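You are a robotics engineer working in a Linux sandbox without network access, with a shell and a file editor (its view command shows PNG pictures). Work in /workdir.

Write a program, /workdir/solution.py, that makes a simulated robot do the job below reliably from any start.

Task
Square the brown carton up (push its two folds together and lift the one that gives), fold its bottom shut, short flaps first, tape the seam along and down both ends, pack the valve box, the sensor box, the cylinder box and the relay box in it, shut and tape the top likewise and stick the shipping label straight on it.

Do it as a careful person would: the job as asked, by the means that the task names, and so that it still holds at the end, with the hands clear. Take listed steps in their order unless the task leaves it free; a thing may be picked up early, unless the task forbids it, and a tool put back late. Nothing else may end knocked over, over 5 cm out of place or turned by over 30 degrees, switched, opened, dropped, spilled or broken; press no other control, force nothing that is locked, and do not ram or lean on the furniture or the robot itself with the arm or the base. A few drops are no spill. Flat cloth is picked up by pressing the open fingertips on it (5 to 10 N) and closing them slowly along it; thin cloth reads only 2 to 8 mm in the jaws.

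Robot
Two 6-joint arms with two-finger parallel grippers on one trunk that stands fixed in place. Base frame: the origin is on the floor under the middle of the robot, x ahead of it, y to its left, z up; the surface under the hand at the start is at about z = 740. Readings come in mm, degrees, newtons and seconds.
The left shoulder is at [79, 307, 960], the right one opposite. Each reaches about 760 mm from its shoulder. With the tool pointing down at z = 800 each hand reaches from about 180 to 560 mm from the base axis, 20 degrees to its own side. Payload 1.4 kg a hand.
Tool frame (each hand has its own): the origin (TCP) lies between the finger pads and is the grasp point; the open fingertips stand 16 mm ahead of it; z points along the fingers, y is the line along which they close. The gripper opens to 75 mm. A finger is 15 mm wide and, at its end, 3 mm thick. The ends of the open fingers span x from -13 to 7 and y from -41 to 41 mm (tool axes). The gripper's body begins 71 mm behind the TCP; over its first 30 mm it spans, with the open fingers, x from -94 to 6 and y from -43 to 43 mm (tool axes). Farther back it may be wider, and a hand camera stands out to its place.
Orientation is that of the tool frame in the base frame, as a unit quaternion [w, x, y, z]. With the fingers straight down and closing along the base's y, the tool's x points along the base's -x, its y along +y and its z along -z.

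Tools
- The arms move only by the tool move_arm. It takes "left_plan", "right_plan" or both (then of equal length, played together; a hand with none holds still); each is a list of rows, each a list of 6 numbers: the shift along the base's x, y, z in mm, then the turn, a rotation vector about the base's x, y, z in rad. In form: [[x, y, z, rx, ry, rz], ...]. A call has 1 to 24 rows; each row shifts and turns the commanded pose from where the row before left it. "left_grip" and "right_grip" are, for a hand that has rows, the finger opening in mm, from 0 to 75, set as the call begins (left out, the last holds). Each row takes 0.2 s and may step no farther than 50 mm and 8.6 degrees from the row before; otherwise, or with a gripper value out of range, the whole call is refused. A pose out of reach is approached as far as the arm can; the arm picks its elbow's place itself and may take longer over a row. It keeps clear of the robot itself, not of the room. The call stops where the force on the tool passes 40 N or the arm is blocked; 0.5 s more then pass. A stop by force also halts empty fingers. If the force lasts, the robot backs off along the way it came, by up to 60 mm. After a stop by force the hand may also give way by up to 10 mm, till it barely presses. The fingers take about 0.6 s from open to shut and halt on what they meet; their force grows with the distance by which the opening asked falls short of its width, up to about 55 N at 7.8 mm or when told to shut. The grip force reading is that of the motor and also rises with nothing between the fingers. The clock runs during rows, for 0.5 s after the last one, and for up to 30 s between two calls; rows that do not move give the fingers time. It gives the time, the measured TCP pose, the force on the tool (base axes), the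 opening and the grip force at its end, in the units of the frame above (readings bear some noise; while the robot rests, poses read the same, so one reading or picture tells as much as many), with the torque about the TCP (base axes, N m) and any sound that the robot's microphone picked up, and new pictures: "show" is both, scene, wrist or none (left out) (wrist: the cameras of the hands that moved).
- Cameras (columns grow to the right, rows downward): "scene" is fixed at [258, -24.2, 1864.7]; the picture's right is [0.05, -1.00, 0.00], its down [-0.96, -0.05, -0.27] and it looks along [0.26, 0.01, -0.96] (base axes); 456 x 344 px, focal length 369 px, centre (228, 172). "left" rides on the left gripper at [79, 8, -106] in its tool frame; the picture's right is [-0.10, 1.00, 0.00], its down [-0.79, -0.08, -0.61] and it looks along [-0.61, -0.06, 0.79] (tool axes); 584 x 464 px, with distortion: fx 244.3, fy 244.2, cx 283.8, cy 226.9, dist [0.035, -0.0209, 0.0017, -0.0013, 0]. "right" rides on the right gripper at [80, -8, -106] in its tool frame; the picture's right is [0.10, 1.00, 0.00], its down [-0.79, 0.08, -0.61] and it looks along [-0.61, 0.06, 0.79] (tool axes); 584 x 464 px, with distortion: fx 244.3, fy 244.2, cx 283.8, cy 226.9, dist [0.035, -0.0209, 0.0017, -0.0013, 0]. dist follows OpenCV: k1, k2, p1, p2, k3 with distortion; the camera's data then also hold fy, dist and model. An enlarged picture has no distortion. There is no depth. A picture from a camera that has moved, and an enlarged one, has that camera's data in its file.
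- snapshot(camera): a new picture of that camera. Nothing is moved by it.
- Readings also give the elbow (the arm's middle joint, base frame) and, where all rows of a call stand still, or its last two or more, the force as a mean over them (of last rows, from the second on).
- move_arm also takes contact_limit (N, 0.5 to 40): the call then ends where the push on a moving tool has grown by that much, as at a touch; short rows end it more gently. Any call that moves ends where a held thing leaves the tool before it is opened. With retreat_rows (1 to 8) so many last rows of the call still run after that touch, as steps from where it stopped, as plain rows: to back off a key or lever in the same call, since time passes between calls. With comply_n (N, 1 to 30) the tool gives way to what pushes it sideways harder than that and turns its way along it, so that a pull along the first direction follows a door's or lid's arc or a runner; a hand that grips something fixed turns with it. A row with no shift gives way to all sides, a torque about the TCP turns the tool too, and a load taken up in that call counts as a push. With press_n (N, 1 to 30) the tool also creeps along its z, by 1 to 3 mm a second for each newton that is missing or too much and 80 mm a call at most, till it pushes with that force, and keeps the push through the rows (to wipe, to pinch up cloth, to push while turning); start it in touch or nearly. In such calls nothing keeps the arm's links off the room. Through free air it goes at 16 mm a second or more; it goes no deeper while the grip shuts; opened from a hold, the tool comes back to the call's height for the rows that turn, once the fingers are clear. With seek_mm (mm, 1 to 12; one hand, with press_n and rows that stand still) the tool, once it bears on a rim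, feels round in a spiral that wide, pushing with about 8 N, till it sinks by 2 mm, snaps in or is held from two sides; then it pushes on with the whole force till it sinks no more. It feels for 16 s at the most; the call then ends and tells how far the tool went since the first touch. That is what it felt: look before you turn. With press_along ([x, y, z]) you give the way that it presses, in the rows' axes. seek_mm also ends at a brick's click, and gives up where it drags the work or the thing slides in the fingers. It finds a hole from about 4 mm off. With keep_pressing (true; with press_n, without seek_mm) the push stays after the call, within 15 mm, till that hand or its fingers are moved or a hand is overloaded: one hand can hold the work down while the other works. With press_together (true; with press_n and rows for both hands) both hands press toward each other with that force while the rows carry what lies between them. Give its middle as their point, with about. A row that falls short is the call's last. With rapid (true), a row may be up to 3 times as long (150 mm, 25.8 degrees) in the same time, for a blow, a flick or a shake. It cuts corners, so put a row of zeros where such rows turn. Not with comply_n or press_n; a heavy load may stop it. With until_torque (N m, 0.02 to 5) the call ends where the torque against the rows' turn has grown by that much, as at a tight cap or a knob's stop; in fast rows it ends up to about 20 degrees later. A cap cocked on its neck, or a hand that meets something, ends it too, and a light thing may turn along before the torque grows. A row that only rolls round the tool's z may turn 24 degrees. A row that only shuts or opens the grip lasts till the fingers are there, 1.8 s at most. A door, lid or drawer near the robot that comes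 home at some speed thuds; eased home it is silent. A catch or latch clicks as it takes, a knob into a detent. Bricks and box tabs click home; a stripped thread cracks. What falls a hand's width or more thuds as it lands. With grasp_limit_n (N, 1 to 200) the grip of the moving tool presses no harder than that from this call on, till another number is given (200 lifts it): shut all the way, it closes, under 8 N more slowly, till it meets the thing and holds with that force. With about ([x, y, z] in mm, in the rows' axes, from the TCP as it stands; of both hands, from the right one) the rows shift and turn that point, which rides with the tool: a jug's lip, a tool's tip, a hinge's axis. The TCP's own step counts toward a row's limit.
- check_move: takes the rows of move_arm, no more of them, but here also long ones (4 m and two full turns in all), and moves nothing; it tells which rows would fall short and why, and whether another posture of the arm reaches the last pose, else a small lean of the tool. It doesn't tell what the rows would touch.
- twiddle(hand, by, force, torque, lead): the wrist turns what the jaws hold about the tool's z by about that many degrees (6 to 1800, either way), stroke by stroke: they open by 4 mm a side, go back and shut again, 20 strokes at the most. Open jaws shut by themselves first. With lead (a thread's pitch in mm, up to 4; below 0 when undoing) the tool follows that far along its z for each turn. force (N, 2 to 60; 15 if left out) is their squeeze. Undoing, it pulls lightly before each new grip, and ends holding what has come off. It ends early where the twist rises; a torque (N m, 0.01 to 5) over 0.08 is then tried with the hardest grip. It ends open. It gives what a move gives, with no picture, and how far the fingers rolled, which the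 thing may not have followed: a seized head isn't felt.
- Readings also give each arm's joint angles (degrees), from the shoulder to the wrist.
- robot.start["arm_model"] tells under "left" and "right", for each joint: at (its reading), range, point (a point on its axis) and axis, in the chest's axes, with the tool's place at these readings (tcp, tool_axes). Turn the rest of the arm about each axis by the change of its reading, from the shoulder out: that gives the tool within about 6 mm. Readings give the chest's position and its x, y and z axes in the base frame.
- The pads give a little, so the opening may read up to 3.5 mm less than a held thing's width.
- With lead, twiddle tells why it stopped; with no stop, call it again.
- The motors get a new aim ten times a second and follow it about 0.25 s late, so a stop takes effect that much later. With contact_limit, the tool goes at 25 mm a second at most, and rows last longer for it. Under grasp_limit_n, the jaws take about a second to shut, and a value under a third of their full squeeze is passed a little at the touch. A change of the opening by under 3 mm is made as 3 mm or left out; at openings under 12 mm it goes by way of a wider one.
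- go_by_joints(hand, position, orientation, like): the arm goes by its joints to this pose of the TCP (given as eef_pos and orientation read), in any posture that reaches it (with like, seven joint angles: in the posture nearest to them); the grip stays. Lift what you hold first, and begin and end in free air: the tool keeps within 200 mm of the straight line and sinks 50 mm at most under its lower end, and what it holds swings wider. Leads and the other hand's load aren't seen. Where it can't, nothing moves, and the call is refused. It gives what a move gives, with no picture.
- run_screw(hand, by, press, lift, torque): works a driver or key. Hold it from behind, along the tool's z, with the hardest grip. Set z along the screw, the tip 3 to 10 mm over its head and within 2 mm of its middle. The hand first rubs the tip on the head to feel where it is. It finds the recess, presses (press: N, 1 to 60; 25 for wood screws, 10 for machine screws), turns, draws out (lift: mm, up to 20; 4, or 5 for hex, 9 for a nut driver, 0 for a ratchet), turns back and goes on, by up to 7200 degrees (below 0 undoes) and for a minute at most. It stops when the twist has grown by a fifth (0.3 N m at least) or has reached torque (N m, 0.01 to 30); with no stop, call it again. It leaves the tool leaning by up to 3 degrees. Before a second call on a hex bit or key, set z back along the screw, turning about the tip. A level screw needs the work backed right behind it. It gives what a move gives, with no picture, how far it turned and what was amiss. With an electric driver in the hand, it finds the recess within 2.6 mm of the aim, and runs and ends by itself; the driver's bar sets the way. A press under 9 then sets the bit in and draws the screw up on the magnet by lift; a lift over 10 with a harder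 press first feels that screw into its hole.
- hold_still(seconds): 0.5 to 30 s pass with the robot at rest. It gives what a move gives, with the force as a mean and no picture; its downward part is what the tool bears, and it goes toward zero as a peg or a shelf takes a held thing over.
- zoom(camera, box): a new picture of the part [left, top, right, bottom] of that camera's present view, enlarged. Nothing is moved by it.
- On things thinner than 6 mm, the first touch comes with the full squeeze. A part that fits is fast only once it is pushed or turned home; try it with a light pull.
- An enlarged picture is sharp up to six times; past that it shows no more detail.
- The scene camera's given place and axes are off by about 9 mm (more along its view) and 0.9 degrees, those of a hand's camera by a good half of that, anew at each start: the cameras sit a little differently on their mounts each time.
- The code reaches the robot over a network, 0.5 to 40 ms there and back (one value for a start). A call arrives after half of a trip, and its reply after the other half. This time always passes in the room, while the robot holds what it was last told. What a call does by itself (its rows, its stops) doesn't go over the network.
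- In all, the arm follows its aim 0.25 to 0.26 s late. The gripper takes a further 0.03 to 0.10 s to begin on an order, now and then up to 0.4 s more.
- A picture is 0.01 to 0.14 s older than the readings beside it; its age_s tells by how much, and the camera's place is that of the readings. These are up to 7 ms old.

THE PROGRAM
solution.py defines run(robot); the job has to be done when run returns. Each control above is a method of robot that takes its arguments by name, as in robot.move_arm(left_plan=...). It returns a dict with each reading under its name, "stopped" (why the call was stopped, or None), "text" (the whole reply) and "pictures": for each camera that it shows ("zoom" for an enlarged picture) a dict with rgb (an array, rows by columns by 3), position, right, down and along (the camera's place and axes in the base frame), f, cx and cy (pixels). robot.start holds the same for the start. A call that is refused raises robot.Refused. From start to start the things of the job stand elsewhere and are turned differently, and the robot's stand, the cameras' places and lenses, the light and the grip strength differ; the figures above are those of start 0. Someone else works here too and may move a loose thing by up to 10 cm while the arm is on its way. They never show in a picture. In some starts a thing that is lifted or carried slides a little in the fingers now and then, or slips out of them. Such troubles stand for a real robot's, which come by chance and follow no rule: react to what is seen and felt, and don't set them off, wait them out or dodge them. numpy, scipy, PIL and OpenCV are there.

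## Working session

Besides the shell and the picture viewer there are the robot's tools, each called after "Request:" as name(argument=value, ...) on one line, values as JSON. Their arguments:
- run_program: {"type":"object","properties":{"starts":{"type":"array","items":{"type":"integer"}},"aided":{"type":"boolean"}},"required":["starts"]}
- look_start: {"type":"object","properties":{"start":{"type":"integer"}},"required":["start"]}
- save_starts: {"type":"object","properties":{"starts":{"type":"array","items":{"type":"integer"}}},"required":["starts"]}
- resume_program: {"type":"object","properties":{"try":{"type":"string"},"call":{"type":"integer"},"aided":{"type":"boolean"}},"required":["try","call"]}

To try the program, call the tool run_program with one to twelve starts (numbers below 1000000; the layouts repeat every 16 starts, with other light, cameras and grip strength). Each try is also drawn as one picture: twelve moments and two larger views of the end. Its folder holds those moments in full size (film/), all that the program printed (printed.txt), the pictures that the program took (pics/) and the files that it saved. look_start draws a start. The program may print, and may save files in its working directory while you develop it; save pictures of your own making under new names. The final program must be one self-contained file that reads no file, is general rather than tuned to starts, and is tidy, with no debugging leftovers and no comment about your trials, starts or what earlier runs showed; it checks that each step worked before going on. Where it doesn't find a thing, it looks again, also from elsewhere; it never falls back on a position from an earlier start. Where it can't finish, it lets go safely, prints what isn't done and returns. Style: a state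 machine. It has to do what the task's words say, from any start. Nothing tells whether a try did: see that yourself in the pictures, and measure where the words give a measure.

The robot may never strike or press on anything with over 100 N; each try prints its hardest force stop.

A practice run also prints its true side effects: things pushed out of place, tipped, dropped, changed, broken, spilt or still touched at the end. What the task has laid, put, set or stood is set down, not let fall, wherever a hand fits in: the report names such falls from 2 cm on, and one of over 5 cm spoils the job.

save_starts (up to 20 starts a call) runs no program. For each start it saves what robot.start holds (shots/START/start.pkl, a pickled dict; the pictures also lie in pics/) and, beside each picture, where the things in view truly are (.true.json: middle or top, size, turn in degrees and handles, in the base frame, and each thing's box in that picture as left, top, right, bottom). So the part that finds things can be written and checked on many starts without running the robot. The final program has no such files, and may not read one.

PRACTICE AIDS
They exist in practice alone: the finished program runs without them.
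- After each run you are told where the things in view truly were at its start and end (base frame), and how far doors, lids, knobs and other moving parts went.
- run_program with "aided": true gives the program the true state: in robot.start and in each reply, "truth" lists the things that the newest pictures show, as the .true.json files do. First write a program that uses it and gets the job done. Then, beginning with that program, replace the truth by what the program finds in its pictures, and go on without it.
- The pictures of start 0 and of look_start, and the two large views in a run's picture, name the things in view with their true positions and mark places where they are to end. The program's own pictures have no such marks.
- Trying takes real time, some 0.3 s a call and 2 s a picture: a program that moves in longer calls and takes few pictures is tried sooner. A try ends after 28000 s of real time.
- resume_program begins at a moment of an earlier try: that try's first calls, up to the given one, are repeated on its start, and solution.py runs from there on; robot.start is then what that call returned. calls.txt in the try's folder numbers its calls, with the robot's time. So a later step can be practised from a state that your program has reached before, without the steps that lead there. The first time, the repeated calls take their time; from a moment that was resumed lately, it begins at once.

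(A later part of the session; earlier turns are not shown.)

Request:
run_program(starts=[34,35,36,37,38,39,40,41,42,43,44,45], aided=true)

```text
start 34: the program ran to its end; ended at 811 s after 559 calls; force stops 0; side effects: none; picture: runs/095_start34/film.png
truly, at the start (base frame, mm): brown carton middle [520.0, -205.0, 742.0], turned -90.0 degrees; valve box middle [633.0, 165.0, 758.0], turned -150.0 degrees; brown carton inside top [475.0, -205.0, 818.0], turned -90.0 degrees; sensor box middle [423.0, 197.0, 754.0], turned -33.0 degrees; cylinder box middle [495.0, 81.0, 756.0], turned 106.0 degrees; relay box middle [550.0, 277.0, 757.0], turned 53.0 degrees; shipping label middle [665.0, 10.0, 815.0], turned -90.0 degrees; brown carton left bottom flap middle [435.0, -170.0, 748.0], turned to 0.0 degrees (shut 90.0, open 0.0); brown carton front bottom flap middle [431.0, -205.0, 742.0], turned to 0.0 degrees (shut 90.0, open 0.0); brown carton back bottom flap middle [431.0, -355.0, 751.0], turned to 0.0 degrees (shut 90.0, open 0.0); brown carton left wall middle [520.0, -170.0, 748.0], turned to 2.0 degrees (shut 90.0, open 0.0); brown carton back wall middle [520.0, -355.0, 751.0], turned to 178.0 degrees (shut 90.0, open 0.0); brown carton left top flap middle [605.0, -170.0, 748.0], turned to 0.0 degrees (shut 90.0, open 0.0); brown carton front top flap middle [609.0, -205.0, 742.0], turned to 0.0 degrees (shut 90.0, open 0.0); brown carton back top flap middle [609.0, -355.0, 751.0], turned to 0.0 degrees (shut 90.0, open 0.0); label feeder middle [696.0, 10.0, 777.0], turned -90.0 degrees
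truly, at the end (base frame, mm): brown carton middle [509.0, -108.0, 792.0], turned -52.0 degrees; shipping label middle [421.0, -183.0, 845.0], turned -142.0 degrees
truly, parts that move: brown carton left bottom flap turns from 90 (shut) to 0 (open) degrees: 0 at the start, 0 to 172 on the way, 89.7 at the end; brown carton front bottom flap turns from 90 (shut) to 0 (open) degrees: 0 at the start, 0 to 90.6 on the way, 90 at the end; brown carton back bottom flap turns from 90 (shut) to 0 (open) degrees: 0 at the start, -10 to 90.9 on the way, 90 at the end; brown carton left wall turns from 90 (shut) to 0 (open) degrees: 2 at the start, 2 to 135 on the way, 87.4 at the end; brown carton back wall turns from 90 (shut) to 0 (open) degrees: 178 at the start, 45 to 178 on the way, 92.6 at the end; brown carton left top flap turns from 90 (shut) to 0 (open) degrees: 0 at the start, 0 to 172 on the way, 99.4 at the end; brown carton front top flap turns from 90 (shut) to 0 (open) degrees: 0 at the start, -1.7 to 90.6 on the way, 90.5 at the end; brown carton back top flap turns from 90 (shut) to 0 (open) degrees: 0 at the start, -0.7 to 90.6 on the way, 90.4 at the end
pack: the cylinder box does not go down
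all done

start 35: the program ran to its end; ended at 726 s after 499 calls; force stops 0; side effects: none; picture: runs/095_start35/film.png
truly, at the start (base frame, mm): brown carton middle [312.0, -93.0, 742.0], turned -59.0 degrees; valve box middle [439.0, 136.0, 758.0], turned -11.0 degrees; brown carton inside top [274.0, -116.0, 818.0], turned -59.0 degrees; sensor box middle [572.0, 311.0, 754.0], turned 60.0 degrees; cylinder box middle [297.0, 168.0, 756.0], turned 171.0 degrees; relay box middle [479.0, 249.0, 757.0], turned 60.0 degrees; shipping label middle [566.0, 118.0, 815.0], turned -93.0 degrees; brown carton left wall middle [294.0, -63.0, 748.0], turned to 2.0 degrees (shut 90.0, open 0.0); brown carton left bottom flap middle [221.0, -106.0, 748.0], turned to 0.0 degrees (shut 90.0, open 0.0); brown carton front bottom flap middle [236.0, -139.0, 742.0], turned to 0.0 degrees (shut 90.0, open 0.0); brown carton left top flap middle [367.0, -20.0, 748.0], turned to 0.0 degrees (shut 90.0, open 0.0); brown carton front top flap middle [389.0, -48.0, 742.0], turned to 0.0 degrees (shut 90.0, open 0.0); brown carton back wall middle [388.0, -222.0, 751.0], turned to 178.0 degrees (shut 90.0, open 0.0); brown carton back bottom flap middle [312.0, -268.0, 751.0], turned to 0.0 degrees (shut 90.0, open 0.0); brown carton back top flap middle [465.0, -177.0, 751.0], turned to 0.0 degrees (shut 90.0, open 0.0); label feeder middle [597.0, 117.0, 777.0], turned -93.0 degrees
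truly, at the end (base frame, mm): brown carton middle [506.0, -107.0, 792.0], turned -52.0 degrees; shipping label middle [415.0, -181.0, 845.0], turned -141.0 degrees; red tape gun middle [416.0, -497.0, 769.0], turned 24.0 degrees
truly, parts that move: brown carton left wall turns from 90 (shut) to 0 (open) degrees: 2 at the start, 2 to 135 on the way, 87.4 at the end; brown carton left bottom flap turns from 90 (shut) to 0 (open) degrees: 0 at the start, 0 to 172 on the way, 89.7 at the end; brown carton front bottom flap turns from 90 (shut) to 0 (open) degrees: 0 at the start, -1.6 to 90.5 on the way, 90 at the end; brown carton left top flap turns from 90 (shut) to 0 (open) degrees: 0 at the start, 0 to 172 on the way, 98.6 at the end; brown carton front top flap turns from 90 (shut) to 0 (open) degrees: 0 at the start, -1 to 90.5 on the way, 90.5 at the end; brown carton back wall turns from 90 (shut) to 0 (open) degrees: 178 at the start, 45 to 178 on the way, 92.6 at the end; brown carton back bottom flap turns from 90 (shut) to 0 (open) degrees: 0 at the start, -11.2 to 90.6 on the way, 90 at the end; brown carton back top flap turns from 90 (shut) to 0 (open) degrees: 0 at the start, -0.7 to 90.6 on the way, 90.4 at the end
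all done

start 36: the program ran to its end; ended at 991 s after 681 calls; force stops 0; side effects: none; picture: runs/095_start36/film.png
truly, at the start (base frame, mm): brown carton middle [497.0, -312.0, 742.0], turned -100.0 degrees; valve box middle [637.0, 125.0, 758.0], turned -9.0 degrees; brown carton inside top [453.0, -304.0, 818.0], turned -100.0 degrees; sensor box middle [434.0, -104.0, 754.0], turned 175.0 degrees; cylinder box middle [419.0, 43.0, 756.0], turned 44.0 degrees; relay box middle [402.0, 166.0, 757.0], turned -60.0 degrees; shipping label middle [535.0, -37.0, 815.0], turned -102.0 degrees; brown carton front bottom flap middle [409.0, -297.0, 742.0], turned to 0.0 degrees (shut 90.0, open 0.0); brown carton left bottom flap middle [419.0, -263.0, 748.0], turned to 0.0 degrees (shut 90.0, open 0.0); brown carton back bottom flap middle [383.0, -444.0, 751.0], turned to 0.0 degrees (shut 90.0, open 0.0); brown carton left wall middle [503.0, -278.0, 748.0], turned to 2.0 degrees (shut 90.0, open 0.0); brown carton back wall middle [470.0, -460.0, 751.0], turned to 178.0 degrees (shut 90.0, open 0.0); brown carton left top flap middle [586.0, -293.0, 748.0], turned to 0.0 degrees (shut 90.0, open 0.0); brown carton front top flap middle [584.0, -328.0, 742.0], turned to 0.0 degrees (shut 90.0, open 0.0); brown carton back top flap middle [557.0, -476.0, 751.0], turned to 0.0 degrees (shut 90.0, open 0.0); label feeder middle [565.0, -43.0, 777.0], turned -102.0 degrees
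truly, at the end (base frame, mm): brown carton middle [487.0, -126.0, 792.0], turned -53.0 degrees; valve box middle [383.0, -202.0, 764.0], turned 127.0 degrees; shipping label middle [395.0, -198.0, 845.0], turned -145.0 degrees
truly, parts that move: brown carton front bottom flap turns from 90 (shut) to 0 (open) degrees: 0 at the start, -1.1 to 90.5 on the way, 90 at the end; brown carton left bottom flap turns from 90 (shut) to 0 (open) degrees: 0 at the start, 0 to 172 on the way, 89.7 at the end; brown carton back bottom flap turns from 90 (shut) to 0 (open) degrees: 0 at the start, -10.5 to 90.9 on the way, 90 at the end; brown carton left wall turns from 90 (shut) to 0 (open) degrees: 2 at the start, 2 to 135 on the way, 87.4 at the end; brown carton back wall turns from 90 (shut) to 0 (open) degrees: 178 at the start, 45 to 178 on the way, 92.6 at the end; brown carton left top flap turns from 90 (shut) to 0 (open) degrees: 0 at the start, -0.1 to 172 on the way, 99.4 at the end; brown carton front top flap turns from 90 (shut) to 0 (open) degrees: 0 at the start, -2.8 to 90.6 on the way, 90.5 at the end; brown carton back top flap turns from 90 (shut) to 0 (open) degrees: 0 at the start, -0.2 to 90.6 on the way, 90.4 at the end
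fetch_gun: the arm was stopped (stopped in row 5 (right hand): the held thing left the tool; the commanded pose is now the measured one)
fetch_gun: the arm was stopped (stopped in row 3 (right hand): the held thing left the tool; the commanded pose is now the measured one)
pack: the arm was stopped (stopped in row 4 (right hand): the held thing left the tool; the commanded pose is now the measured one)
all done

start 37: the program ran to its end; ended at 853 s after 586 calls; force stops 0; side effects: none; picture: runs/095_start37/film.png
truly, at the start (base frame, mm): brown carton middle [420.0, -105.0, 742.0], turned -90.0 degrees; valve box middle [462.0, 112.0, 758.0], turned 30.0 degrees; brown carton inside top [375.0, -105.0, 818.0], turned -90.0 degrees; sensor box middle [295.0, 196.0, 754.0], turned 175.0 degrees; cylinder box middle [303.0, 260.0, 756.0], turned 0.0 degrees; relay box middle [389.0, 335.0, 757.0], turned -121.0 degrees; shipping label middle [565.0, 110.0, 815.0], turned -90.0 degrees; brown carton left bottom flap middle [335.0, -70.0, 748.0], turned to 0.0 degrees (shut 90.0, open 0.0); brown carton front bottom flap middle [331.0, -105.0, 742.0], turned to 0.0 degrees (shut 90.0, open 0.0); brown carton left wall middle [420.0, -70.0, 748.0], turned to 2.0 degrees (shut 90.0, open 0.0); brown carton back bottom flap middle [331.0, -255.0, 751.0], turned to 0.0 degrees (shut 90.0, open 0.0); brown carton back wall middle [420.0, -255.0, 751.0], turned to 178.0 degrees (shut 90.0, open 0.0); brown carton left top flap middle [505.0, -70.0, 748.0], turned to 0.0 degrees (shut 90.0, open 0.0); brown carton front top flap middle [509.0, -105.0, 742.0], turned to 0.0 degrees (shut 90.0, open 0.0); brown carton back top flap middle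 [509.0, -255.0, 751.0], turned to 0.0 degrees (shut 90.0, open 0.0); label feeder middle [596.0, 110.0, 777.0], turned -90.0 degrees
truly, at the end (base frame, mm): brown carton middle [496.0, -99.0, 792.0], turned -48.0 degrees; shipping label middle [408.0, -180.0, 845.0], turned -138.0 degrees; red tape gun middle [475.0, -495.0, 769.0], turned 29.0 degrees
truly, parts that move: brown carton left bottom flap turns from 90 (shut) to 0 (open) degrees: 0 at the start, 0 to 172 on the way, 89.7 at the end; brown carton front bottom flap turns from 90 (shut) to 0 (open) degrees: 0 at the start, -1.1 to 90.5 on the way, 90 at the end; brown carton left wall turns from 90 (shut) to 0 (open) degrees: 2 at the start, 2 to 135 on the way, 87.4 at the end; brown carton back bottom flap turns from 90 (shut) to 0 (open) degrees: 0 at the start, -10.6 to 90.9 on the way, 90 at the end; brown carton back wall turns from 90 (shut) to 0 (open) degrees: 178 at the start, 45 to 178 on the way, 92.6 at the end; brown carton left top flap turns from 90 (shut) to 0 (open) degrees: 0 at the start, 0 to 172 on the way, 98.6 at the end; brown carton front top flap turns from 90 (shut) to 0 (open) degrees: 0 at the start, -1.5 to 90.5 on the way, 90.5 at the end; brown carton back top flap turns from 90 (shut) to 0 (open) degrees: 0 at the start, -0.1 to 90.6 on the way, 90.4 at the end
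pack: the grip missed the valve box
pack: the arm was stopped (out of reach)
pack: the cylinder box has slid in the fingers
all done

start 38: the program ran to its end; ended at 772 s after 542 calls; force stops 0; side effects: none; picture: runs/095_start38/film.png
truly, at the start (base frame, mm): brown carton middle [420.0, -305.0, 742.0], turned -90.0 degrees; valve box middle [594.0, 38.0, 758.0], turned -134.0 degrees; brown carton inside top [375.0, -305.0, 818.0], turned -90.0 degrees; sensor box middle [478.0, -114.0, 754.0], turned 33.0 degrees; cylinder box middle [332.0, 37.0, 756.0], turned -138.0 degrees; relay box middle [344.0, -75.0, 757.0], turned -103.0 degrees; shipping label middle [565.0, -90.0, 815.0], turned -90.0 degrees; brown carton left bottom flap middle [335.0, -270.0, 748.0], turned to 0.0 degrees (shut 90.0, open 0.0); brown carton front bottom flap middle [331.0, -305.0, 742.0], turned to 0.0 degrees (shut 90.0, open 0.0); brown carton left wall middle [420.0, -270.0, 748.0], turned to 2.0 degrees (shut 90.0, open 0.0); brown carton back bottom flap middle [331.0, -455.0, 751.0], turned to 0.0 degrees (shut 90.0, open 0.0); brown carton left top flap middle [505.0, -270.0, 748.0], turned to 0.0 degrees (shut 90.0, open 0.0); brown carton front top flap middle [509.0, -305.0, 742.0], turned to 0.0 degrees (shut 90.0, open 0.0); brown carton back wall middle [420.0, -455.0, 751.0], turned to 178.0 degrees (shut 90.0, open 0.0); red scrap tray middle [470.0, 650.0, 752.0], turned -90.0 degrees; brown carton back top flap middle [509.0, -455.0, 751.0], turned to 0.0 degrees (shut 90.0, open 0.0)
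truly, at the end (base frame, mm): brown carton middle [485.0, -125.0, 792.0], turned -55.0 degrees; shipping label middle [389.0, -195.0, 845.0], turned -147.0 degrees; red tape gun middle [470.0, -690.0, 769.0], turned 10.0 degrees
truly, parts that move: brown carton left bottom flap turns from 90 (shut) to 0 (open) degrees: 0 at the start, 0 to 172 on the way, 89.7 at the end; brown carton front bottom flap turns from 90 (shut) to 0 (open) degrees: 0 at the start, -2.1 to 90.5 on the way, 90 at the end; brown carton left wall turns from 90 (shut) to 0 (open) degrees: 2 at the start, 2 to 135 on the way, 87.4 at the end; brown carton back bottom flap turns from 90 (shut) to 0 (open) degrees: 0 at the start, -10.9 to 90.5 on the way, 90 at the end; brown carton left top flap turns from 90 (shut) to 0 (open) degrees: 0 at the start, 0 to 172 on the way, 98.4 at the end; brown carton front top flap turns from 90 (shut) to 0 (open) degrees: 0 at the start, -0.4 to 90.5 on the way, 90.5 at the end; brown carton back wall turns from 90 (shut) to 0 (open) degrees: 178 at the start, 45 to 178 on the way, 92.6 at the end; brown carton back top flap turns from 90 (shut) to 0 (open) degrees: 0 at the start, -0.2 to 90.6 on the way, 90.4 at the end
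pack: the arm was stopped (stopped in row 3 (left hand): the held thing left the tool; the commanded pose is now the measured one)
all done

start 39: the program ran to its end; ended at 903 s after 600 calls; force stops 0; side effects: none; picture: runs/095_start39/film.png
truly, at the start (base frame, mm): brown carton middle [547.0, -290.0, 742.0], turned -105.0 degrees; valve box middle [527.0, 158.0, 758.0], turned -95.0 degrees; brown carton inside top [504.0, -278.0, 818.0], turned -105.0 degrees; sensor box middle [637.0, -102.0, 754.0], turned 167.0 degrees; cylinder box middle [498.0, 29.0, 756.0], turned 55.0 degrees; relay box middle [664.0, 148.0, 757.0], turned 91.0 degrees; shipping label middle [740.0, -58.0, 815.0], turned -75.0 degrees; brown carton left bottom flap middle [474.0, -234.0, 748.0], turned to 0.0 degrees (shut 90.0, open 0.0); brown carton front bottom flap middle [461.0, -266.0, 742.0], turned to 0.0 degrees (shut 90.0, open 0.0); brown carton back bottom flap middle [421.0, -411.0, 751.0], turned to 0.0 degrees (shut 90.0, open 0.0); brown carton left wall middle [556.0, -256.0, 748.0], turned to 2.0 degrees (shut 90.0, open 0.0); brown carton right bottom flap middle [416.0, -446.0, 744.0], turned to -0.0 degrees (shut 90.0, open 0.0); brown carton back wall middle [507.0, -434.0, 751.0], turned to 178.0 degrees (shut 90.0, open 0.0); brown carton right wall middle [497.0, -469.0, 744.0], turned to 2.0 degrees (shut 90.0, open 0.0); brown carton left top flap middle [638.0, -279.0, 748.0], turned to 0.0 degrees (shut 90.0, open 0.0); brown carton front top flap middle [632.0, -314.0, 742.0], turned to 0.0 degrees (shut 90.0, open 0.0)
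truly, at the end (base frame, mm): brown carton middle [532.0, -104.0, 792.0], turned -49.0 degrees; shipping label middle [445.0, -181.0, 845.0], turned -138.0 degrees
truly, parts that move: brown carton left bottom flap turns from 90 (shut) to 0 (open) degrees: 0 at the start, 0 to 172 on the way, 89.7 at the end; brown carton front bottom flap turns from 90 (shut) to 0 (open) degrees: 0 at the start, -0.3 to 90.7 on the way, 90.1 at the end; brown carton back bottom flap turns from 90 (shut) to 0 (open) degrees: 0 at the start, -11.5 to 90.7 on the way, 90 at the end; brown carton left wall turns from 90 (shut) to 0 (open) degrees: 2 at the start, 2 to 135 on the way, 87.4 at the end; brown carton right bottom flap turns from 90 (shut) to 0 (open) degrees: -0 at the start, -0 to 172 on the way, 89.7 at the end; brown carton back wall turns from 90 (shut) to 0 (open) degrees: 178 at the start, 45 to 178 on the way, 92.6 at the end; brown carton right wall turns from 90 (shut) to 0 (open) degrees: 2 at the start, 2 to 135 on the way, 87.4 at the end; brown carton left top flap turns from 90 (shut) to 0 (open) degrees: 0 at the start, 0 to 172 on the way, 98.6 at the end
pack: the arm was stopped (stopped in row 3 (left hand): the held thing left the tool; the commanded pose is now the measured one)
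all done

start 40: the program ran to its end; ended at 875 s after 596 calls; force stops 0; side effects: none; picture: runs/095_start40/film.png
truly, at the start (base frame, mm): brown carton middle [520.0, -205.0, 742.0], turned -90.0 degrees; valve box middle [675.0, 183.0, 758.0], turned -8.0 degrees; brown carton inside top [475.0, -205.0, 818.0], turned -90.0 degrees; sensor box middle [573.0, -12.0, 754.0], turned -66.0 degrees; cylinder box middle [459.0, 126.0, 756.0], turned 84.0 degrees; relay box middle [384.0, -9.0, 757.0], turned -151.0 degrees; shipping label middle [665.0, 10.0, 815.0], turned -90.0 degrees; brown carton left bottom flap middle [435.0, -170.0, 748.0], turned to 0.0 degrees (shut 90.0, open 0.0); brown carton front bottom flap middle [431.0, -205.0, 742.0], turned to 0.0 degrees (shut 90.0, open 0.0); brown carton left wall middle [520.0, -170.0, 748.0], turned to 2.0 degrees (shut 90.0, open 0.0); brown carton back bottom flap middle [431.0, -355.0, 751.0], turned to 0.0 degrees (shut 90.0, open 0.0); brown carton back wall middle [520.0, -355.0, 751.0], turned to 178.0 degrees (shut 90.0, open 0.0); brown carton left top flap middle [605.0, -170.0, 748.0], turned to 0.0 degrees (shut 90.0, open 0.0); brown carton front top flap middle [609.0, -205.0, 742.0], turned to 0.0 degrees (shut 90.0, open 0.0); brown carton back top flap middle [609.0, -355.0, 751.0], turned to 0.0 degrees (shut 90.0, open 0.0)
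truly, at the end (base frame, mm): brown carton middle [507.0, -99.0, 792.0], turned -48.0 degrees; shipping label middle [419.0, -177.0, 845.0], turned -136.0 degrees
truly, parts that move: brown carton left bottom flap turns from 90 (shut) to 0 (open) degrees: 0 at the start, 0 to 172 on the way, 89.7 at the end; brown carton front bottom flap turns from 90 (shut) to 0 (open) degrees: 0 at the start, -0.6 to 90.6 on the way, 90 at the end; brown carton left wall turns from 90 (shut) to 0 (open) degrees: 2 at the start, 2 to 135 on the way, 87.4 at the end; brown carton back bottom flap turns from 90 (shut) to 0 (open) degrees: 0 at the start, -10 to 90.7 on the way, 90 at the end; brown carton back wall turns from 90 (shut) to 0 (open) degrees: 178 at the start, 45 to 178 on the way, 92.6 at the end; brown carton left top flap turns from 90 (shut) to 0 (open) degrees: 0 at the start, 0 to 172 on the way, 99.5 at the end; brown carton front top flap turns from 90 (shut) to 0 (open) degrees: 0 at the start, -0.7 to 90.6 on the way, 90.5 at the end; brown carton back top flap turns from 90 (shut) to 0 (open) degrees: 0 at the start, -1 to 90.6 on the way, 90.4 at the end
pack: the grip missed the cylinder box
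all done

start 41: the program ran to its end; ended at 773 s after 540 calls; force stops 0; side effects: none; picture: runs/095_start41/film.png
truly, at the start (base frame, mm): brown carton middle [477.0, -153.0, 742.0], turned -82.0 degrees; valve box middle [434.0, 100.0, 758.0], turned -24.0 degrees; brown carton inside top [433.0, -159.0, 818.0], turned -82.0 degrees; sensor box middle [338.0, -15.0, 754.0], turned 172.0 degrees; cylinder box middle [312.0, 83.0, 756.0], turned 41.0 degrees; relay box middle [551.0, 118.0, 757.0], turned -96.0 degrees; shipping label middle [624.0, 10.0, 815.0], turned -102.0 degrees; brown carton front bottom flap middle [389.0, -165.0, 742.0], turned to 0.0 degrees (shut 90.0, open 0.0); brown carton left bottom flap middle [388.0, -130.0, 748.0], turned to 0.0 degrees (shut 90.0, open 0.0); brown carton back bottom flap middle [410.0, -314.0, 751.0], turned to 0.0 degrees (shut 90.0, open 0.0); brown carton left wall middle [472.0, -118.0, 748.0], turned to 2.0 degrees (shut 90.0, open 0.0); brown carton back wall middle [498.0, -302.0, 751.0], turned to 178.0 degrees (shut 90.0, open 0.0); brown carton left top flap middle [556.0, -107.0, 748.0], turned to 0.0 degrees (shut 90.0, open 0.0); brown carton front top flap middle [565.0, -141.0, 742.0], turned to 0.0 degrees (shut 90.0, open 0.0); brown carton back top flap middle [586.0, -289.0, 751.0], turned to 0.0 degrees (shut 90.0, open 0.0); label feeder middle [655.0, 3.0, 777.0], turned -102.0 degrees
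truly, at the end (base frame, mm): brown carton middle [495.0, -114.0, 792.0], turned -49.0 degrees; shipping label middle [408.0, -192.0, 845.0], turned -138.0 degrees; red tape gun middle [473.0, -592.0, 769.0], turned 23.0 degrees
truly, parts that move: brown carton front bottom flap turns from 90 (shut) to 0 (open) degrees: 0 at the start, -2 to 90.5 on the way, 90 at the end; brown carton left bottom flap turns from 90 (shut) to 0 (open) degrees: 0 at the start, 0 to 172 on the way, 89.7 at the end; brown carton back bottom flap turns from 90 (shut) to 0 (open) degrees: 0 at the start, -11 to 90.6 on the way, 90 at the end; brown carton left wall turns from 90 (shut) to 0 (open) degrees: 2 at the start, 2 to 135 on the way, 87.4 at the end; brown carton back wall turns from 90 (shut) to 0 (open) degrees: 178 at the start, 45 to 178 on the way, 92.6 at the end; brown carton left top flap turns from 90 (shut) to 0 (open) degrees: 0 at the start, 0 to 172 on the way, 98.8 at the end; brown carton front top flap turns from 90 (shut) to 0 (open) degrees: 0 at the start, -1.9 to 90.5 on the way, 90.5 at the end; brown carton back top flap turns from 90 (shut) to 0 (open) degrees: 0 at the start, -0.9 to 90.6 on the way, 90.4 at the end
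all done

start 42: the program ran to its end; ended at 926 s after 630 calls; force stops 0; side effects: none; picture: runs/095_start42/film.png
truly, at the start (base frame, mm): brown carton middle [560.0, -212.0, 742.0], turned -106.0 degrees; valve box middle [432.0, 139.0, 758.0], turned -137.0 degrees; brown carton inside top [517.0, -200.0, 818.0], turned -106.0 degrees; sensor box middle [579.0, 6.0, 754.0], turned 105.0 degrees; cylinder box middle [382.0, -46.0, 756.0], turned -121.0 degrees; relay box middle [477.0, 41.0, 757.0], turned 133.0 degrees; shipping label middle [712.0, -17.0, 815.0], turned -110.0 degrees; brown carton back bottom flap middle [432.0, -331.0, 751.0], turned to 0.0 degrees (shut 90.0, open 0.0); brown carton front bottom flap middle [474.0, -187.0, 742.0], turned to 0.0 degrees (shut 90.0, open 0.0); brown carton left bottom flap middle [488.0, -155.0, 748.0], turned to 0.0 degrees (shut 90.0, open 0.0); brown carton back wall middle [518.0, -356.0, 751.0], turned to 178.0 degrees (shut 90.0, open 0.0); brown carton left wall middle [569.0, -179.0, 748.0], turned to 2.0 degrees (shut 90.0, open 0.0); brown carton back top flap middle [603.0, -381.0, 751.0], turned to 0.0 degrees (shut 90.0, open 0.0); brown carton front top flap middle [645.0, -237.0, 742.0], turned to 0.0 degrees (shut 90.0, open 0.0); brown carton left top flap middle [651.0, -202.0, 748.0], turned to 0.0 degrees (shut 90.0, open 0.0)
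truly, at the end (base frame, mm): brown carton middle [509.0, -105.0, 792.0], turned -53.0 degrees; shipping label middle [416.0, -178.0, 845.0], turned -143.0 degrees
truly, parts that move: brown carton back bottom flap turns from 90 (shut) to 0 (open) degrees: 0 at the start, -10.5 to 90.8 on the way, 90 at the end; brown carton front bottom flap turns from 90 (shut) to 0 (open) degrees: 0 at the start, -1.7 to 90.5 on the way, 90 at the end; brown carton left bottom flap turns from 90 (shut) to 0 (open) degrees: 0 at the start, 0 to 172 on the way, 89.7 at the end; brown carton back wall turns from 90 (shut) to 0 (open) degrees: 178 at the start, 45 to 178 on the way, 92.6 at the end; brown carton left wall turns from 90 (shut) to 0 (open) degrees: 2 at the start, 2 to 135 on the way, 87.4 at the end; brown carton back top flap turns from 90 (shut) to 0 (open) degrees: 0 at the start, -1.3 to 90.6 on the way, 90.5 at the end; brown carton front top flap turns from 90 (shut) to 0 (open) degrees: 0 at the start, -1.5 to 90.5 on the way, 90.5 at the end; brown carton left top flap turns from 90 (shut) to 0 (open) degrees: 0 at the start, 0 to 172 on the way, 98.7 at the end
pack: the arm was stopped (stopped in row 3 (right hand): the held thing left the tool; the commanded pose is now the measured one)
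pack: the cylinder box does not go down
all done

start 43: the program ran to its end; ended at 780 s after 517 calls; force stops 0; side effects: none; picture: runs/095_start43/film.png
truly, at the start (base frame, mm): brown carton middle [431.0, -118.0, 742.0], turned -95.0 degrees; valve box middle [247.0, -40.0, 758.0], turned -88.0 degrees; brown carton inside top [387.0, -114.0, 818.0], turned -95.0 degrees; sensor box middle [334.0, 163.0, 754.0], turned -155.0 degrees; cylinder box middle [325.0, 285.0, 756.0], turned -54.0 degrees; relay box middle [586.0, 254.0, 757.0], turned -60.0 degrees; shipping label middle [450.0, 108.0, 815.0], turned -115.0 degrees; label feeder middle [478.0, 95.0, 777.0], turned -115.0 degrees; brown carton left bottom flap middle [350.0, -75.0, 748.0], turned to 0.0 degrees (shut 90.0, open 0.0); brown carton front bottom flap middle [343.0, -109.0, 742.0], turned to 0.0 degrees (shut 90.0, open 0.0); brown carton left wall middle [435.0, -83.0, 748.0], turned to 2.0 degrees (shut 90.0, open 0.0); brown carton back bottom flap middle [329.0, -259.0, 751.0], turned to 0.0 degrees (shut 90.0, open 0.0); brown carton back wall middle [417.0, -267.0, 751.0], turned to 178.0 degrees (shut 90.0, open 0.0); brown carton left top flap middle [519.0, -91.0, 748.0], turned to 0.0 degrees (shut 90.0, open 0.0); brown carton front top flap middle [520.0, -126.0, 742.0], turned to 0.0 degrees (shut 90.0, open 0.0); brown carton back top flap middle [505.0, -276.0, 751.0], turned to 0.0 degrees (shut 90.0, open 0.0)
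truly, at the end (base frame, mm): brown carton middle [494.0, -104.0, 792.0], turned -53.0 degrees; shipping label middle [403.0, -178.0, 845.0], turned -142.0 degrees; red tape gun middle [412.0, -547.0, 769.0], turned 16.0 degrees; label feeder middle [478.0, 95.0, 777.0], turned -115.0 degrees
truly, parts that move: brown carton left bottom flap turns from 90 (shut) to 0 (open) degrees: 0 at the start, 0 to 172 on the way, 89.7 at the end; brown carton front bottom flap turns from 90 (shut) to 0 (open) degrees: 0 at the start, -2 to 90.6 on the way, 90 at the end; brown carton left wall turns from 90 (shut) to 0 (open) degrees: 2 at the start, 2 to 135 on the way, 87.4 at the end; brown carton back bottom flap turns from 90 (shut) to 0 (open) degrees: 0 at the start, -11.2 to 90.6 on the way, 90 at the end; brown carton back wall turns from 90 (shut) to 0 (open) degrees: 178 at the start, 45 to 178 on the way, 92.6 at the end; brown carton left top flap turns from 90 (shut) to 0 (open) degrees: 0 at the start, 0 to 172 on the way, 102.9 at the end; brown carton front top flap turns from 90 (shut) to 0 (open) degrees: 0 at the start, -0.3 to 90.6 on the way, 90.6 at the end; brown carton back top flap turns from 90 (shut) to 0 (open) degrees: 0 at the start, 0 to 90.6 on the way, 90.4 at the end
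all done

start 44: the program ran to its end; ended at 787 s after 537 calls; force stops 0; side effects: none; picture: runs/095_start44/film.png
truly, at the start (base frame, mm): valve box middle [367.0, -83.0, 758.0], turned 2.0 degrees; brown carton inside top [493.0, -249.0, 818.0], turned -103.0 degrees; sensor box middle [655.0, 177.0, 754.0], turned -132.0 degrees; cylinder box middle [367.0, 45.0, 756.0], turned 129.0 degrees; relay box middle [461.0, 177.0, 757.0], turned 39.0 degrees; shipping label middle [497.0, -13.0, 815.0], turned -59.0 degrees; brown carton front bottom flap middle [450.0, -239.0, 742.0], turned to 0.0 degrees (shut 90.0, open 0.0); brown carton left bottom flap middle [462.0, -206.0, 748.0], turned to 0.0 degrees (shut 90.0, open 0.0); brown carton back bottom flap middle [415.0, -385.0, 751.0], turned to 0.0 degrees (shut 90.0, open 0.0); brown carton left wall middle [545.0, -225.0, 748.0], turned to 2.0 degrees (shut 90.0, open 0.0); brown carton back wall middle [502.0, -405.0, 751.0], turned to 178.0 degrees (shut 90.0, open 0.0); label feeder middle [524.0, 3.0, 777.0], turned -59.0 degrees; brown carton left top flap middle [627.0, -245.0, 748.0], turned to 0.0 degrees (shut 90.0, open 0.0); brown carton front top flap middle [623.0, -280.0, 742.0], turned to 0.0 degrees (shut 90.0, open 0.0); brown carton back top flap middle [588.0, -426.0, 751.0], turned to 0.0 degrees (shut 90.0, open 0.0); red scrap tray middle [520.0, 700.0, 752.0], turned -90.0 degrees
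truly, at the end (base frame, mm): brown carton middle [493.0, -147.0, 792.0], turned -54.0 degrees; shipping label middle [401.0, -214.0, 845.0], turned -142.0 degrees
truly, parts that move: brown carton front bottom flap turns from 90 (shut) to 0 (open) degrees: 0 at the start, -3 to 90.6 on the way, 90 at the end; brown carton left bottom flap turns from 90 (shut) to 0 (open) degrees: 0 at the start, 0 to 172 on the way, 89.7 at the end; brown carton back bottom flap turns from 90 (shut) to 0 (open) degrees: 0 at the start, -10.8 to 90.6 on the way, 90 at the end; brown carton left wall turns from 90 (shut) to 0 (open) degrees: 2 at the start, 2 to 131.8 on the way, 87.4 at the end; brown carton back wall turns from 90 (shut) to 0 (open) degrees: 178 at the start, 48.2 to 178 on the way, 92.6 at the end; brown carton left top flap turns from 90 (shut) to 0 (open) degrees: 0 at the start, 0 to 172 on the way, 99.6 at the end; brown carton front top flap turns from 90 (shut) to 0 (open) degrees: 0 at the start, -0.3 to 90.6 on the way, 90.5 at the end; brown carton back top flap turns from 90 (shut) to 0 (open) degrees: 0 at the start, -0.7 to 90.5 on the way, 90.4 at the end
all done

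start 45: the program ran to its end; ended at 778 s after 524 calls; force stops 0; side effects: none; picture: runs/095_start45/film.png
truly, at the start (base frame, mm): brown carton middle [471.0, -189.0, 742.0], turned -73.0 degrees; valve box middle [549.0, 4.0, 758.0], turned -11.0 degrees; brown carton inside top [428.0, -202.0, 818.0], turned -73.0 degrees; sensor box middle [665.0, 247.0, 754.0], turned -51.0 degrees; cylinder box middle [437.0, 79.0, 756.0], turned 7.0 degrees; relay box middle [439.0, 222.0, 757.0], turned -39.0 degrees; shipping label middle [682.0, 13.0, 815.0], turned -89.0 degrees; brown carton left bottom flap middle [379.0, -180.0, 748.0], turned to 0.0 degrees (shut 90.0, open 0.0); brown carton front bottom flap middle [386.0, -215.0, 742.0], turned to 0.0 degrees (shut 90.0, open 0.0); brown carton left wall middle [461.0, -156.0, 748.0], turned to 2.0 degrees (shut 90.0, open 0.0); brown carton left top flap middle [542.0, -131.0, 748.0], turned to 0.0 degrees (shut 90.0, open 0.0); brown carton back bottom flap middle [429.0, -359.0, 751.0], turned to 0.0 degrees (shut 90.0, open 0.0); brown carton front top flap middle [556.0, -163.0, 742.0], turned to 0.0 degrees (shut 90.0, open 0.0); brown carton back wall middle [514.0, -333.0, 751.0], turned to 178.0 degrees (shut 90.0, open 0.0); brown carton back top flap middle [599.0, -307.0, 751.0], turned to 0.0 degrees (shut 90.0, open 0.0); label feeder middle [713.0, 14.0, 777.0], turned -89.0 degrees
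truly, at the end (base frame, mm): brown carton middle [508.0, -104.0, 792.0], turned -50.0 degrees; shipping label middle [418.0, -179.0, 845.0], turned -138.0 degrees
truly, parts that move: brown carton left bottom flap turns from 90 (shut) to 0 (open) degrees: 0 at the start, 0 to 172 on the way, 89.7 at the end; brown carton front bottom flap turns from 90 (shut) to 0 (open) degrees: 0 at the start, -1.1 to 90.5 on the way, 90 at the end; brown carton left wall turns from 90 (shut) to 0 (open) degrees: 2 at the start, 2 to 135 on the way, 87.4 at the end; brown carton left top flap turns from 90 (shut) to 0 (open) degrees: 0 at the start, 0 to 172 on the way, 99.4 at the end; brown carton back bottom flap turns from 90 (shut) to 0 (open) degrees: 0 at the start, -10.2 to 90.7 on the way, 90 at the end; brown carton front top flap turns from 90 (shut) to 0 (open) degrees: 0 at the start, -2.4 to 90.6 on the way, 90.5 at the end; brown carton back wall turns from 90 (shut) to 0 (open) degrees: 178 at the start, 45 to 178 on the way, 92.6 at the end; brown carton back top flap turns from 90 (shut) to 0 (open) degrees: 0 at the start, -0.9 to 90.6 on the way, 90.4 at the end
all done
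```

```bash
cd /workdir && W=200 ./ctx 095_start34 14 3 1; echo; W=200 ./ctx 095_start42 14 3 2
```

```text
 [278] look r cpu0.4 carton (428,-231,793) y109 roll0 sq88 lb99 rb92 fb91 bb90 lt3 bt2 err [-4.8 1.5 0.5] [0.1 0.1 -0.3] 202/203;
 packed sensor box True [6 -51 -82] true [4 -51 -85] y1 tilt3
== [278] pack t410 wall620 pics72
 [279] approach t414 R lag[0 -2 -6] F[1 1 -1] g65.8 | (433,-233,793) y110 roll0 sq87 lb90 rb92 fb90 bb90 bt2
 [282] look r cpu0.4 cylinder box (509,185,756) y119 err [-2.1 1.4 0.1] [0 0 -0.7] 46/46;
 [283] take t417 R lag[0 -2 -11] F[1 1 -2] g65.8 | (433,-233,792) y110 roll0 sq87 lb90 rb92 fb90 bb90
 [284] grip t419 R lag[-6 -6 -14] F[-1 -1 -1] g38.3 
 [285] take t420 R lag[3 1 6] F[0 -1 1] g35.1 
 [286] approach t424 R lag[1 1 0] F[0 0 -1] g35.1 | (433,-233,792) y110 roll0 sq87 lb90 rb90 fb90 bb90
 [289] look r cpu0.4 carton (428,-232,793) y109 roll0 sq88 lb99 rb92 fb91 bb90 lt3 err [-4.7 1.2 0.3] [0.3 0.1 -0.4] 220/220; cylinder box (436,-249,948) y109 err [1.2 -0.8 7.4] [0 0 -0.6] 22/26;
 [290] pack t428 R lag[-11 -1 -12] F[0 1 -6] g35.1 | (432,-233,792) y110 roll0 sq87 lb90 rb90 fb90 bb90 lt3
 [291] pack t430 R lag[-17 -6 -14] F[0 0 -7] g34.8 
 [292] pack t432 R lag[-16 -7 -17] F[0 0 -7] g33.9 | (432,-233,792) y110 roll0 sq87 lb90 rb90 fb90 bb90 lt3
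 [293] pack t435 R lag[0 0 -16] F[2 2 -8] g33.9 | (431,-233,792) y110 roll0 sq87 lb90 rb90 fb90 bb90 lt3
!! pack: the cylinder box does not go down
 [294] back_off t436 L lag[1 -1 0] F[0 0 1] g64.7 R lag[0 0 -1] F[0 0 -1] g33.9 
 [296] back_off t438 R lag[0 1 -1] F[0 0 -2] g33.9 | (431,-233,792) y110 roll0 sq87 lb99 rb92 fb90 bb90
 [301] look lr cpu0.5 carton (426,-232,793) y110 roll0 sq88 lb99 rb92 fb91 bb90 lt3 err [-5.3 1.3 0.4] [0.2 0 0] 212/215;

 [359] let_go t544 L lag[1 -1 0] F[0 0 0] g53.8 
 [360] set_down t545 L lag[0 -2 2] F[0 0 0] g53.8 
== [360] pack t545 wall752 pics84
 [361] approach t551 L lag[2 -1 0] F[0 -1 2] g53.8 R lag[-1 -1 -1] F[0 0 0] g65.9 
 [364] look r cpu0.3 cylinder box (379,10,756) y0 err [-0.7 0.4 -0.1] [0 0 1.1] 46/46;
 [365] take t554 R lag[-1 0 0] F[0 0 0] g65.9 
 [366] grip t556 R lag[2 1 5] F[0 0 3] g33.6 
 [367] take t557 R lag[0 -1 1] F[0 0 0] g33.6 
 [368] approach t562 R lag[0 -1 1] F[0 0 1] g33.6 | (436,-230,792) y108 roll0 sq87 lb98 rb94 fb90 bb90
 [371] look r cpu0.4 carton (439,-228,792) y109 roll0 sq87 lb98 rb94 fb90 bb90 err [2.4 2.5 0.3] [0.1 0 0.8] 291/298; cylinder box (446,-241,959) y-70 err [4 0 -3.2] [0 0 1] 12/14;
 [372] pack t566 R lag[0 0 1] F[0 0 1] g33.6 | (436,-230,792) y108 roll0 sq87 lb90 rb90 fb90 bb90
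 [373] pack t568 R lag[-3 -4 -27] F[4 2 -13] g33.8 
 [374] pack t570 R lag[-1 -3 -27] F[4 3 -14] g33.6 
 [375] pack t572 R lag[-26 -9 -21] F[0 0 -7] g33.6 
!! pack: the cylinder box does not go down
 [376] back_off t573 L lag[1 0 0] F[0 0 1] g53.8 R lag[-1 -2 -2] F[0 0 -1] g33.6 
 [378] back_off t575 R lag[0 -1 0] F[0 0 0] g33.6 | (436,-230,792) y108 roll0 sq87 lb98 rb94 fb90 bb90
 [383] look lr cpu0.6 carton (440,-227,793) y110 roll0 sq88 lb98 rb94 fb90 bb90 ft-2 err [3.9 3.7 0.6] [0.3 0 1.3] 298/299;
```

```bash
cd /workdir && W=200 ./ctx 095_start37 8 2 1; echo; W=200 ./ctx 095_start37 8 2 2; echo;  W=200 ./ctx 095_start37 10 2 3; echo; W=200 ./ctx 095_start40 8 2 1
```

```text
 [221] look lr cpu0.5 carton (434,-232,793) y110 roll0 sq88 lb98 rb97 fb90 bb89 err [4.5 -0.8 0.4] [0 0 0.2] 359/364;
== [221] turn_over t329 wall515 pics55
== [221] pack t329 wall515 pics55
 [222] approach t334 L lag[2 1 -1] F[0 0 -2] g50.1 R lag[-6 -2 -5] F[0 2 -2] g0.0 | (429,-231,792) y110 roll0 sq87 lb96 rb97 fb90 bb90
 [223] approach t335 R lag[-4 -1 4] F[0 1 -1] g74.9 
 [226] look r cpu0.3 valve box (378,139,758) y-149 err [5.4 0.3 0.1] [0.1 0.1 -0.3] 76/76;
 [227] take t338 R lag[-2 1 -7] F[0 2 -1] g74.8 | (430,-231,792) y110 roll0 sq87 lb96 rb100 fb90 bb90
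 [228] grip t343 R lag[-3 -6 -19] F[0 2 -5] g0.0 | (430,-231,792) y110 roll0 sq87 lb96 rb97 fb90 bb90
!! pack: the grip missed the valve box
 [229] back_off t344 L lag[0 0 1] F[0 0 0] g50.1 R lag[1 0 -1] F[0 1 -1] g0.0 
 [231] back_off t346 R lag[-1 0 0] F[1 1 -1] g0.0 | (430,-231,792) y110 roll0 sq87 lb96 rb100 fb90 bb90

 packed valve box True [2 17 -78] true [2 19 -78] y2 tilt1
== [263] pack t393 wall593 pics68
 [264] approach t397 L lag[2 -2 2] F[0 0 2] g50.1 R lag[0 2 1] F[0 0 -1] g75.0 | (424,-234,792) y110 roll0 sq87 lb91 rb97 fb90 bb89
 [265] approach t398 L lag[2 -2 3] F[0 0 1] g58.0 
 [268] look l cpu0.3 sensor box (295,212,754) y14 err [4.8 1.1 -0.1] [-0.1 0 0] 23/24;
 [269] approach t400 L lag[0 1 1] F[0 0 -1] g58.0 
 [270] !move_arm: left hand out of reach, approached as far as the arm can: row 2 (row 2: the arm would meet the robot's body; short by 10.0 mm and 0.0 degrees)
 [270] take t401 L lag[0 0 0] F[0 0 0] g58.0 
!! pack: the arm was stopped (out of reach)
 [271] back_off t402 L lag[0 0 0] F[0 0 1] g58.0 R lag[1 -2 0] F[0 0 0] g75.0 
 [272] back_off t404 L lag[-1 -1 1] F[-1 0 3] g58.0 

 packed sensor box True [1 -45 -82] true [5 -42 -84] y0 tilt0
== [316] pack t461 wall676 pics83
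 [317] approach t465 R lag[0 -2 -1] F[0 0 0] g65.7 | (427,-233,792) y110 roll0 sq87 lb98 rb97 fb90 bb89
 [320] look r cpu0.2 cylinder box (304,278,756) y8 err [6 1.2 -0.1] [0 0 -0.2] 26/27;
 [321] take t468 R lag[-2 -1 -11] F[1 3 -3] g65.7 
 [322] grip t470 R lag[-5 -7 -13] F[0 1 -2] g40.0 
 [323] take t471 R lag[-2 2 11] F[-1 -1 2] g35.4 
 [325] approach t482 R lag[3 0 2] F[0 0 0] g35.4 | (427,-233,792) y110 roll0 sq87 lb98 rb97 fb90 bb90
 reconsider cylinder box 0.67 same [62.5 17 16]
 [328] look r cpu1.1 carton (432,-234,792) y110 roll0 sq88 lb98 rb97 fb90 bb89 err [4.4 -0.6 0.2] [0.1 0 0] 298/305; cylinder box (433,-251,965) y108 err [0.3 -3.2 25.9] [0 0 -3.2] 14/14;
!! pack: the cylinder box has slid in the fingers
 [329] back_off t485 L lag[2 1 1] F[0 0 1] g55.6 R lag[2 0 2] F[0 0 1] g35.4 
 [331] back_off t487 R lag[2 0 2] F[0 0 1] g35.4 

 [322] grip t486 R lag[1 0 0] F[0 0 0] g74.5 
 [325] look r cpu0.4 carton (426,-232,793) y110 roll0 sq88 lb88 rb94 fb91 bb92 lt2 bt3 err [-6.9 -4.1 0.4] [0.1 0.1 -0.2] 167/169;
 packed sensor box True [1 -45 -82] true [-1 -52 -85] y-1 tilt3
== [325] pack t487 wall682 pics80
 [326] approach t489 R lag[-1 2 -4] F[0 1 0] g47.6 | (433,-228,792) y110 roll0 sq87 lb90 rb94 fb90 bb90
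 [329] look r cpu0.4 cylinder box (381,144,756) y-1 err [-6.6 1.1 0.2] [0 0 -0.5] 35/35;
 [330] take t492 R lag[-6 -7 -37] F[1 3 -5] g47.3 
 [331] grip t495 R lag[-7 -6 -23] F[0 2 -5] g0.0 
!! pack: the grip missed the cylinder box
 [332] back_off t496 L lag[1 -1 0] F[0 0 0] g55.7 R lag[-1 0 -1] F[0 0 -1] g0.0 
 [334] back_off t498 R lag[1 3 6] F[0 0 0] g0.0 
```

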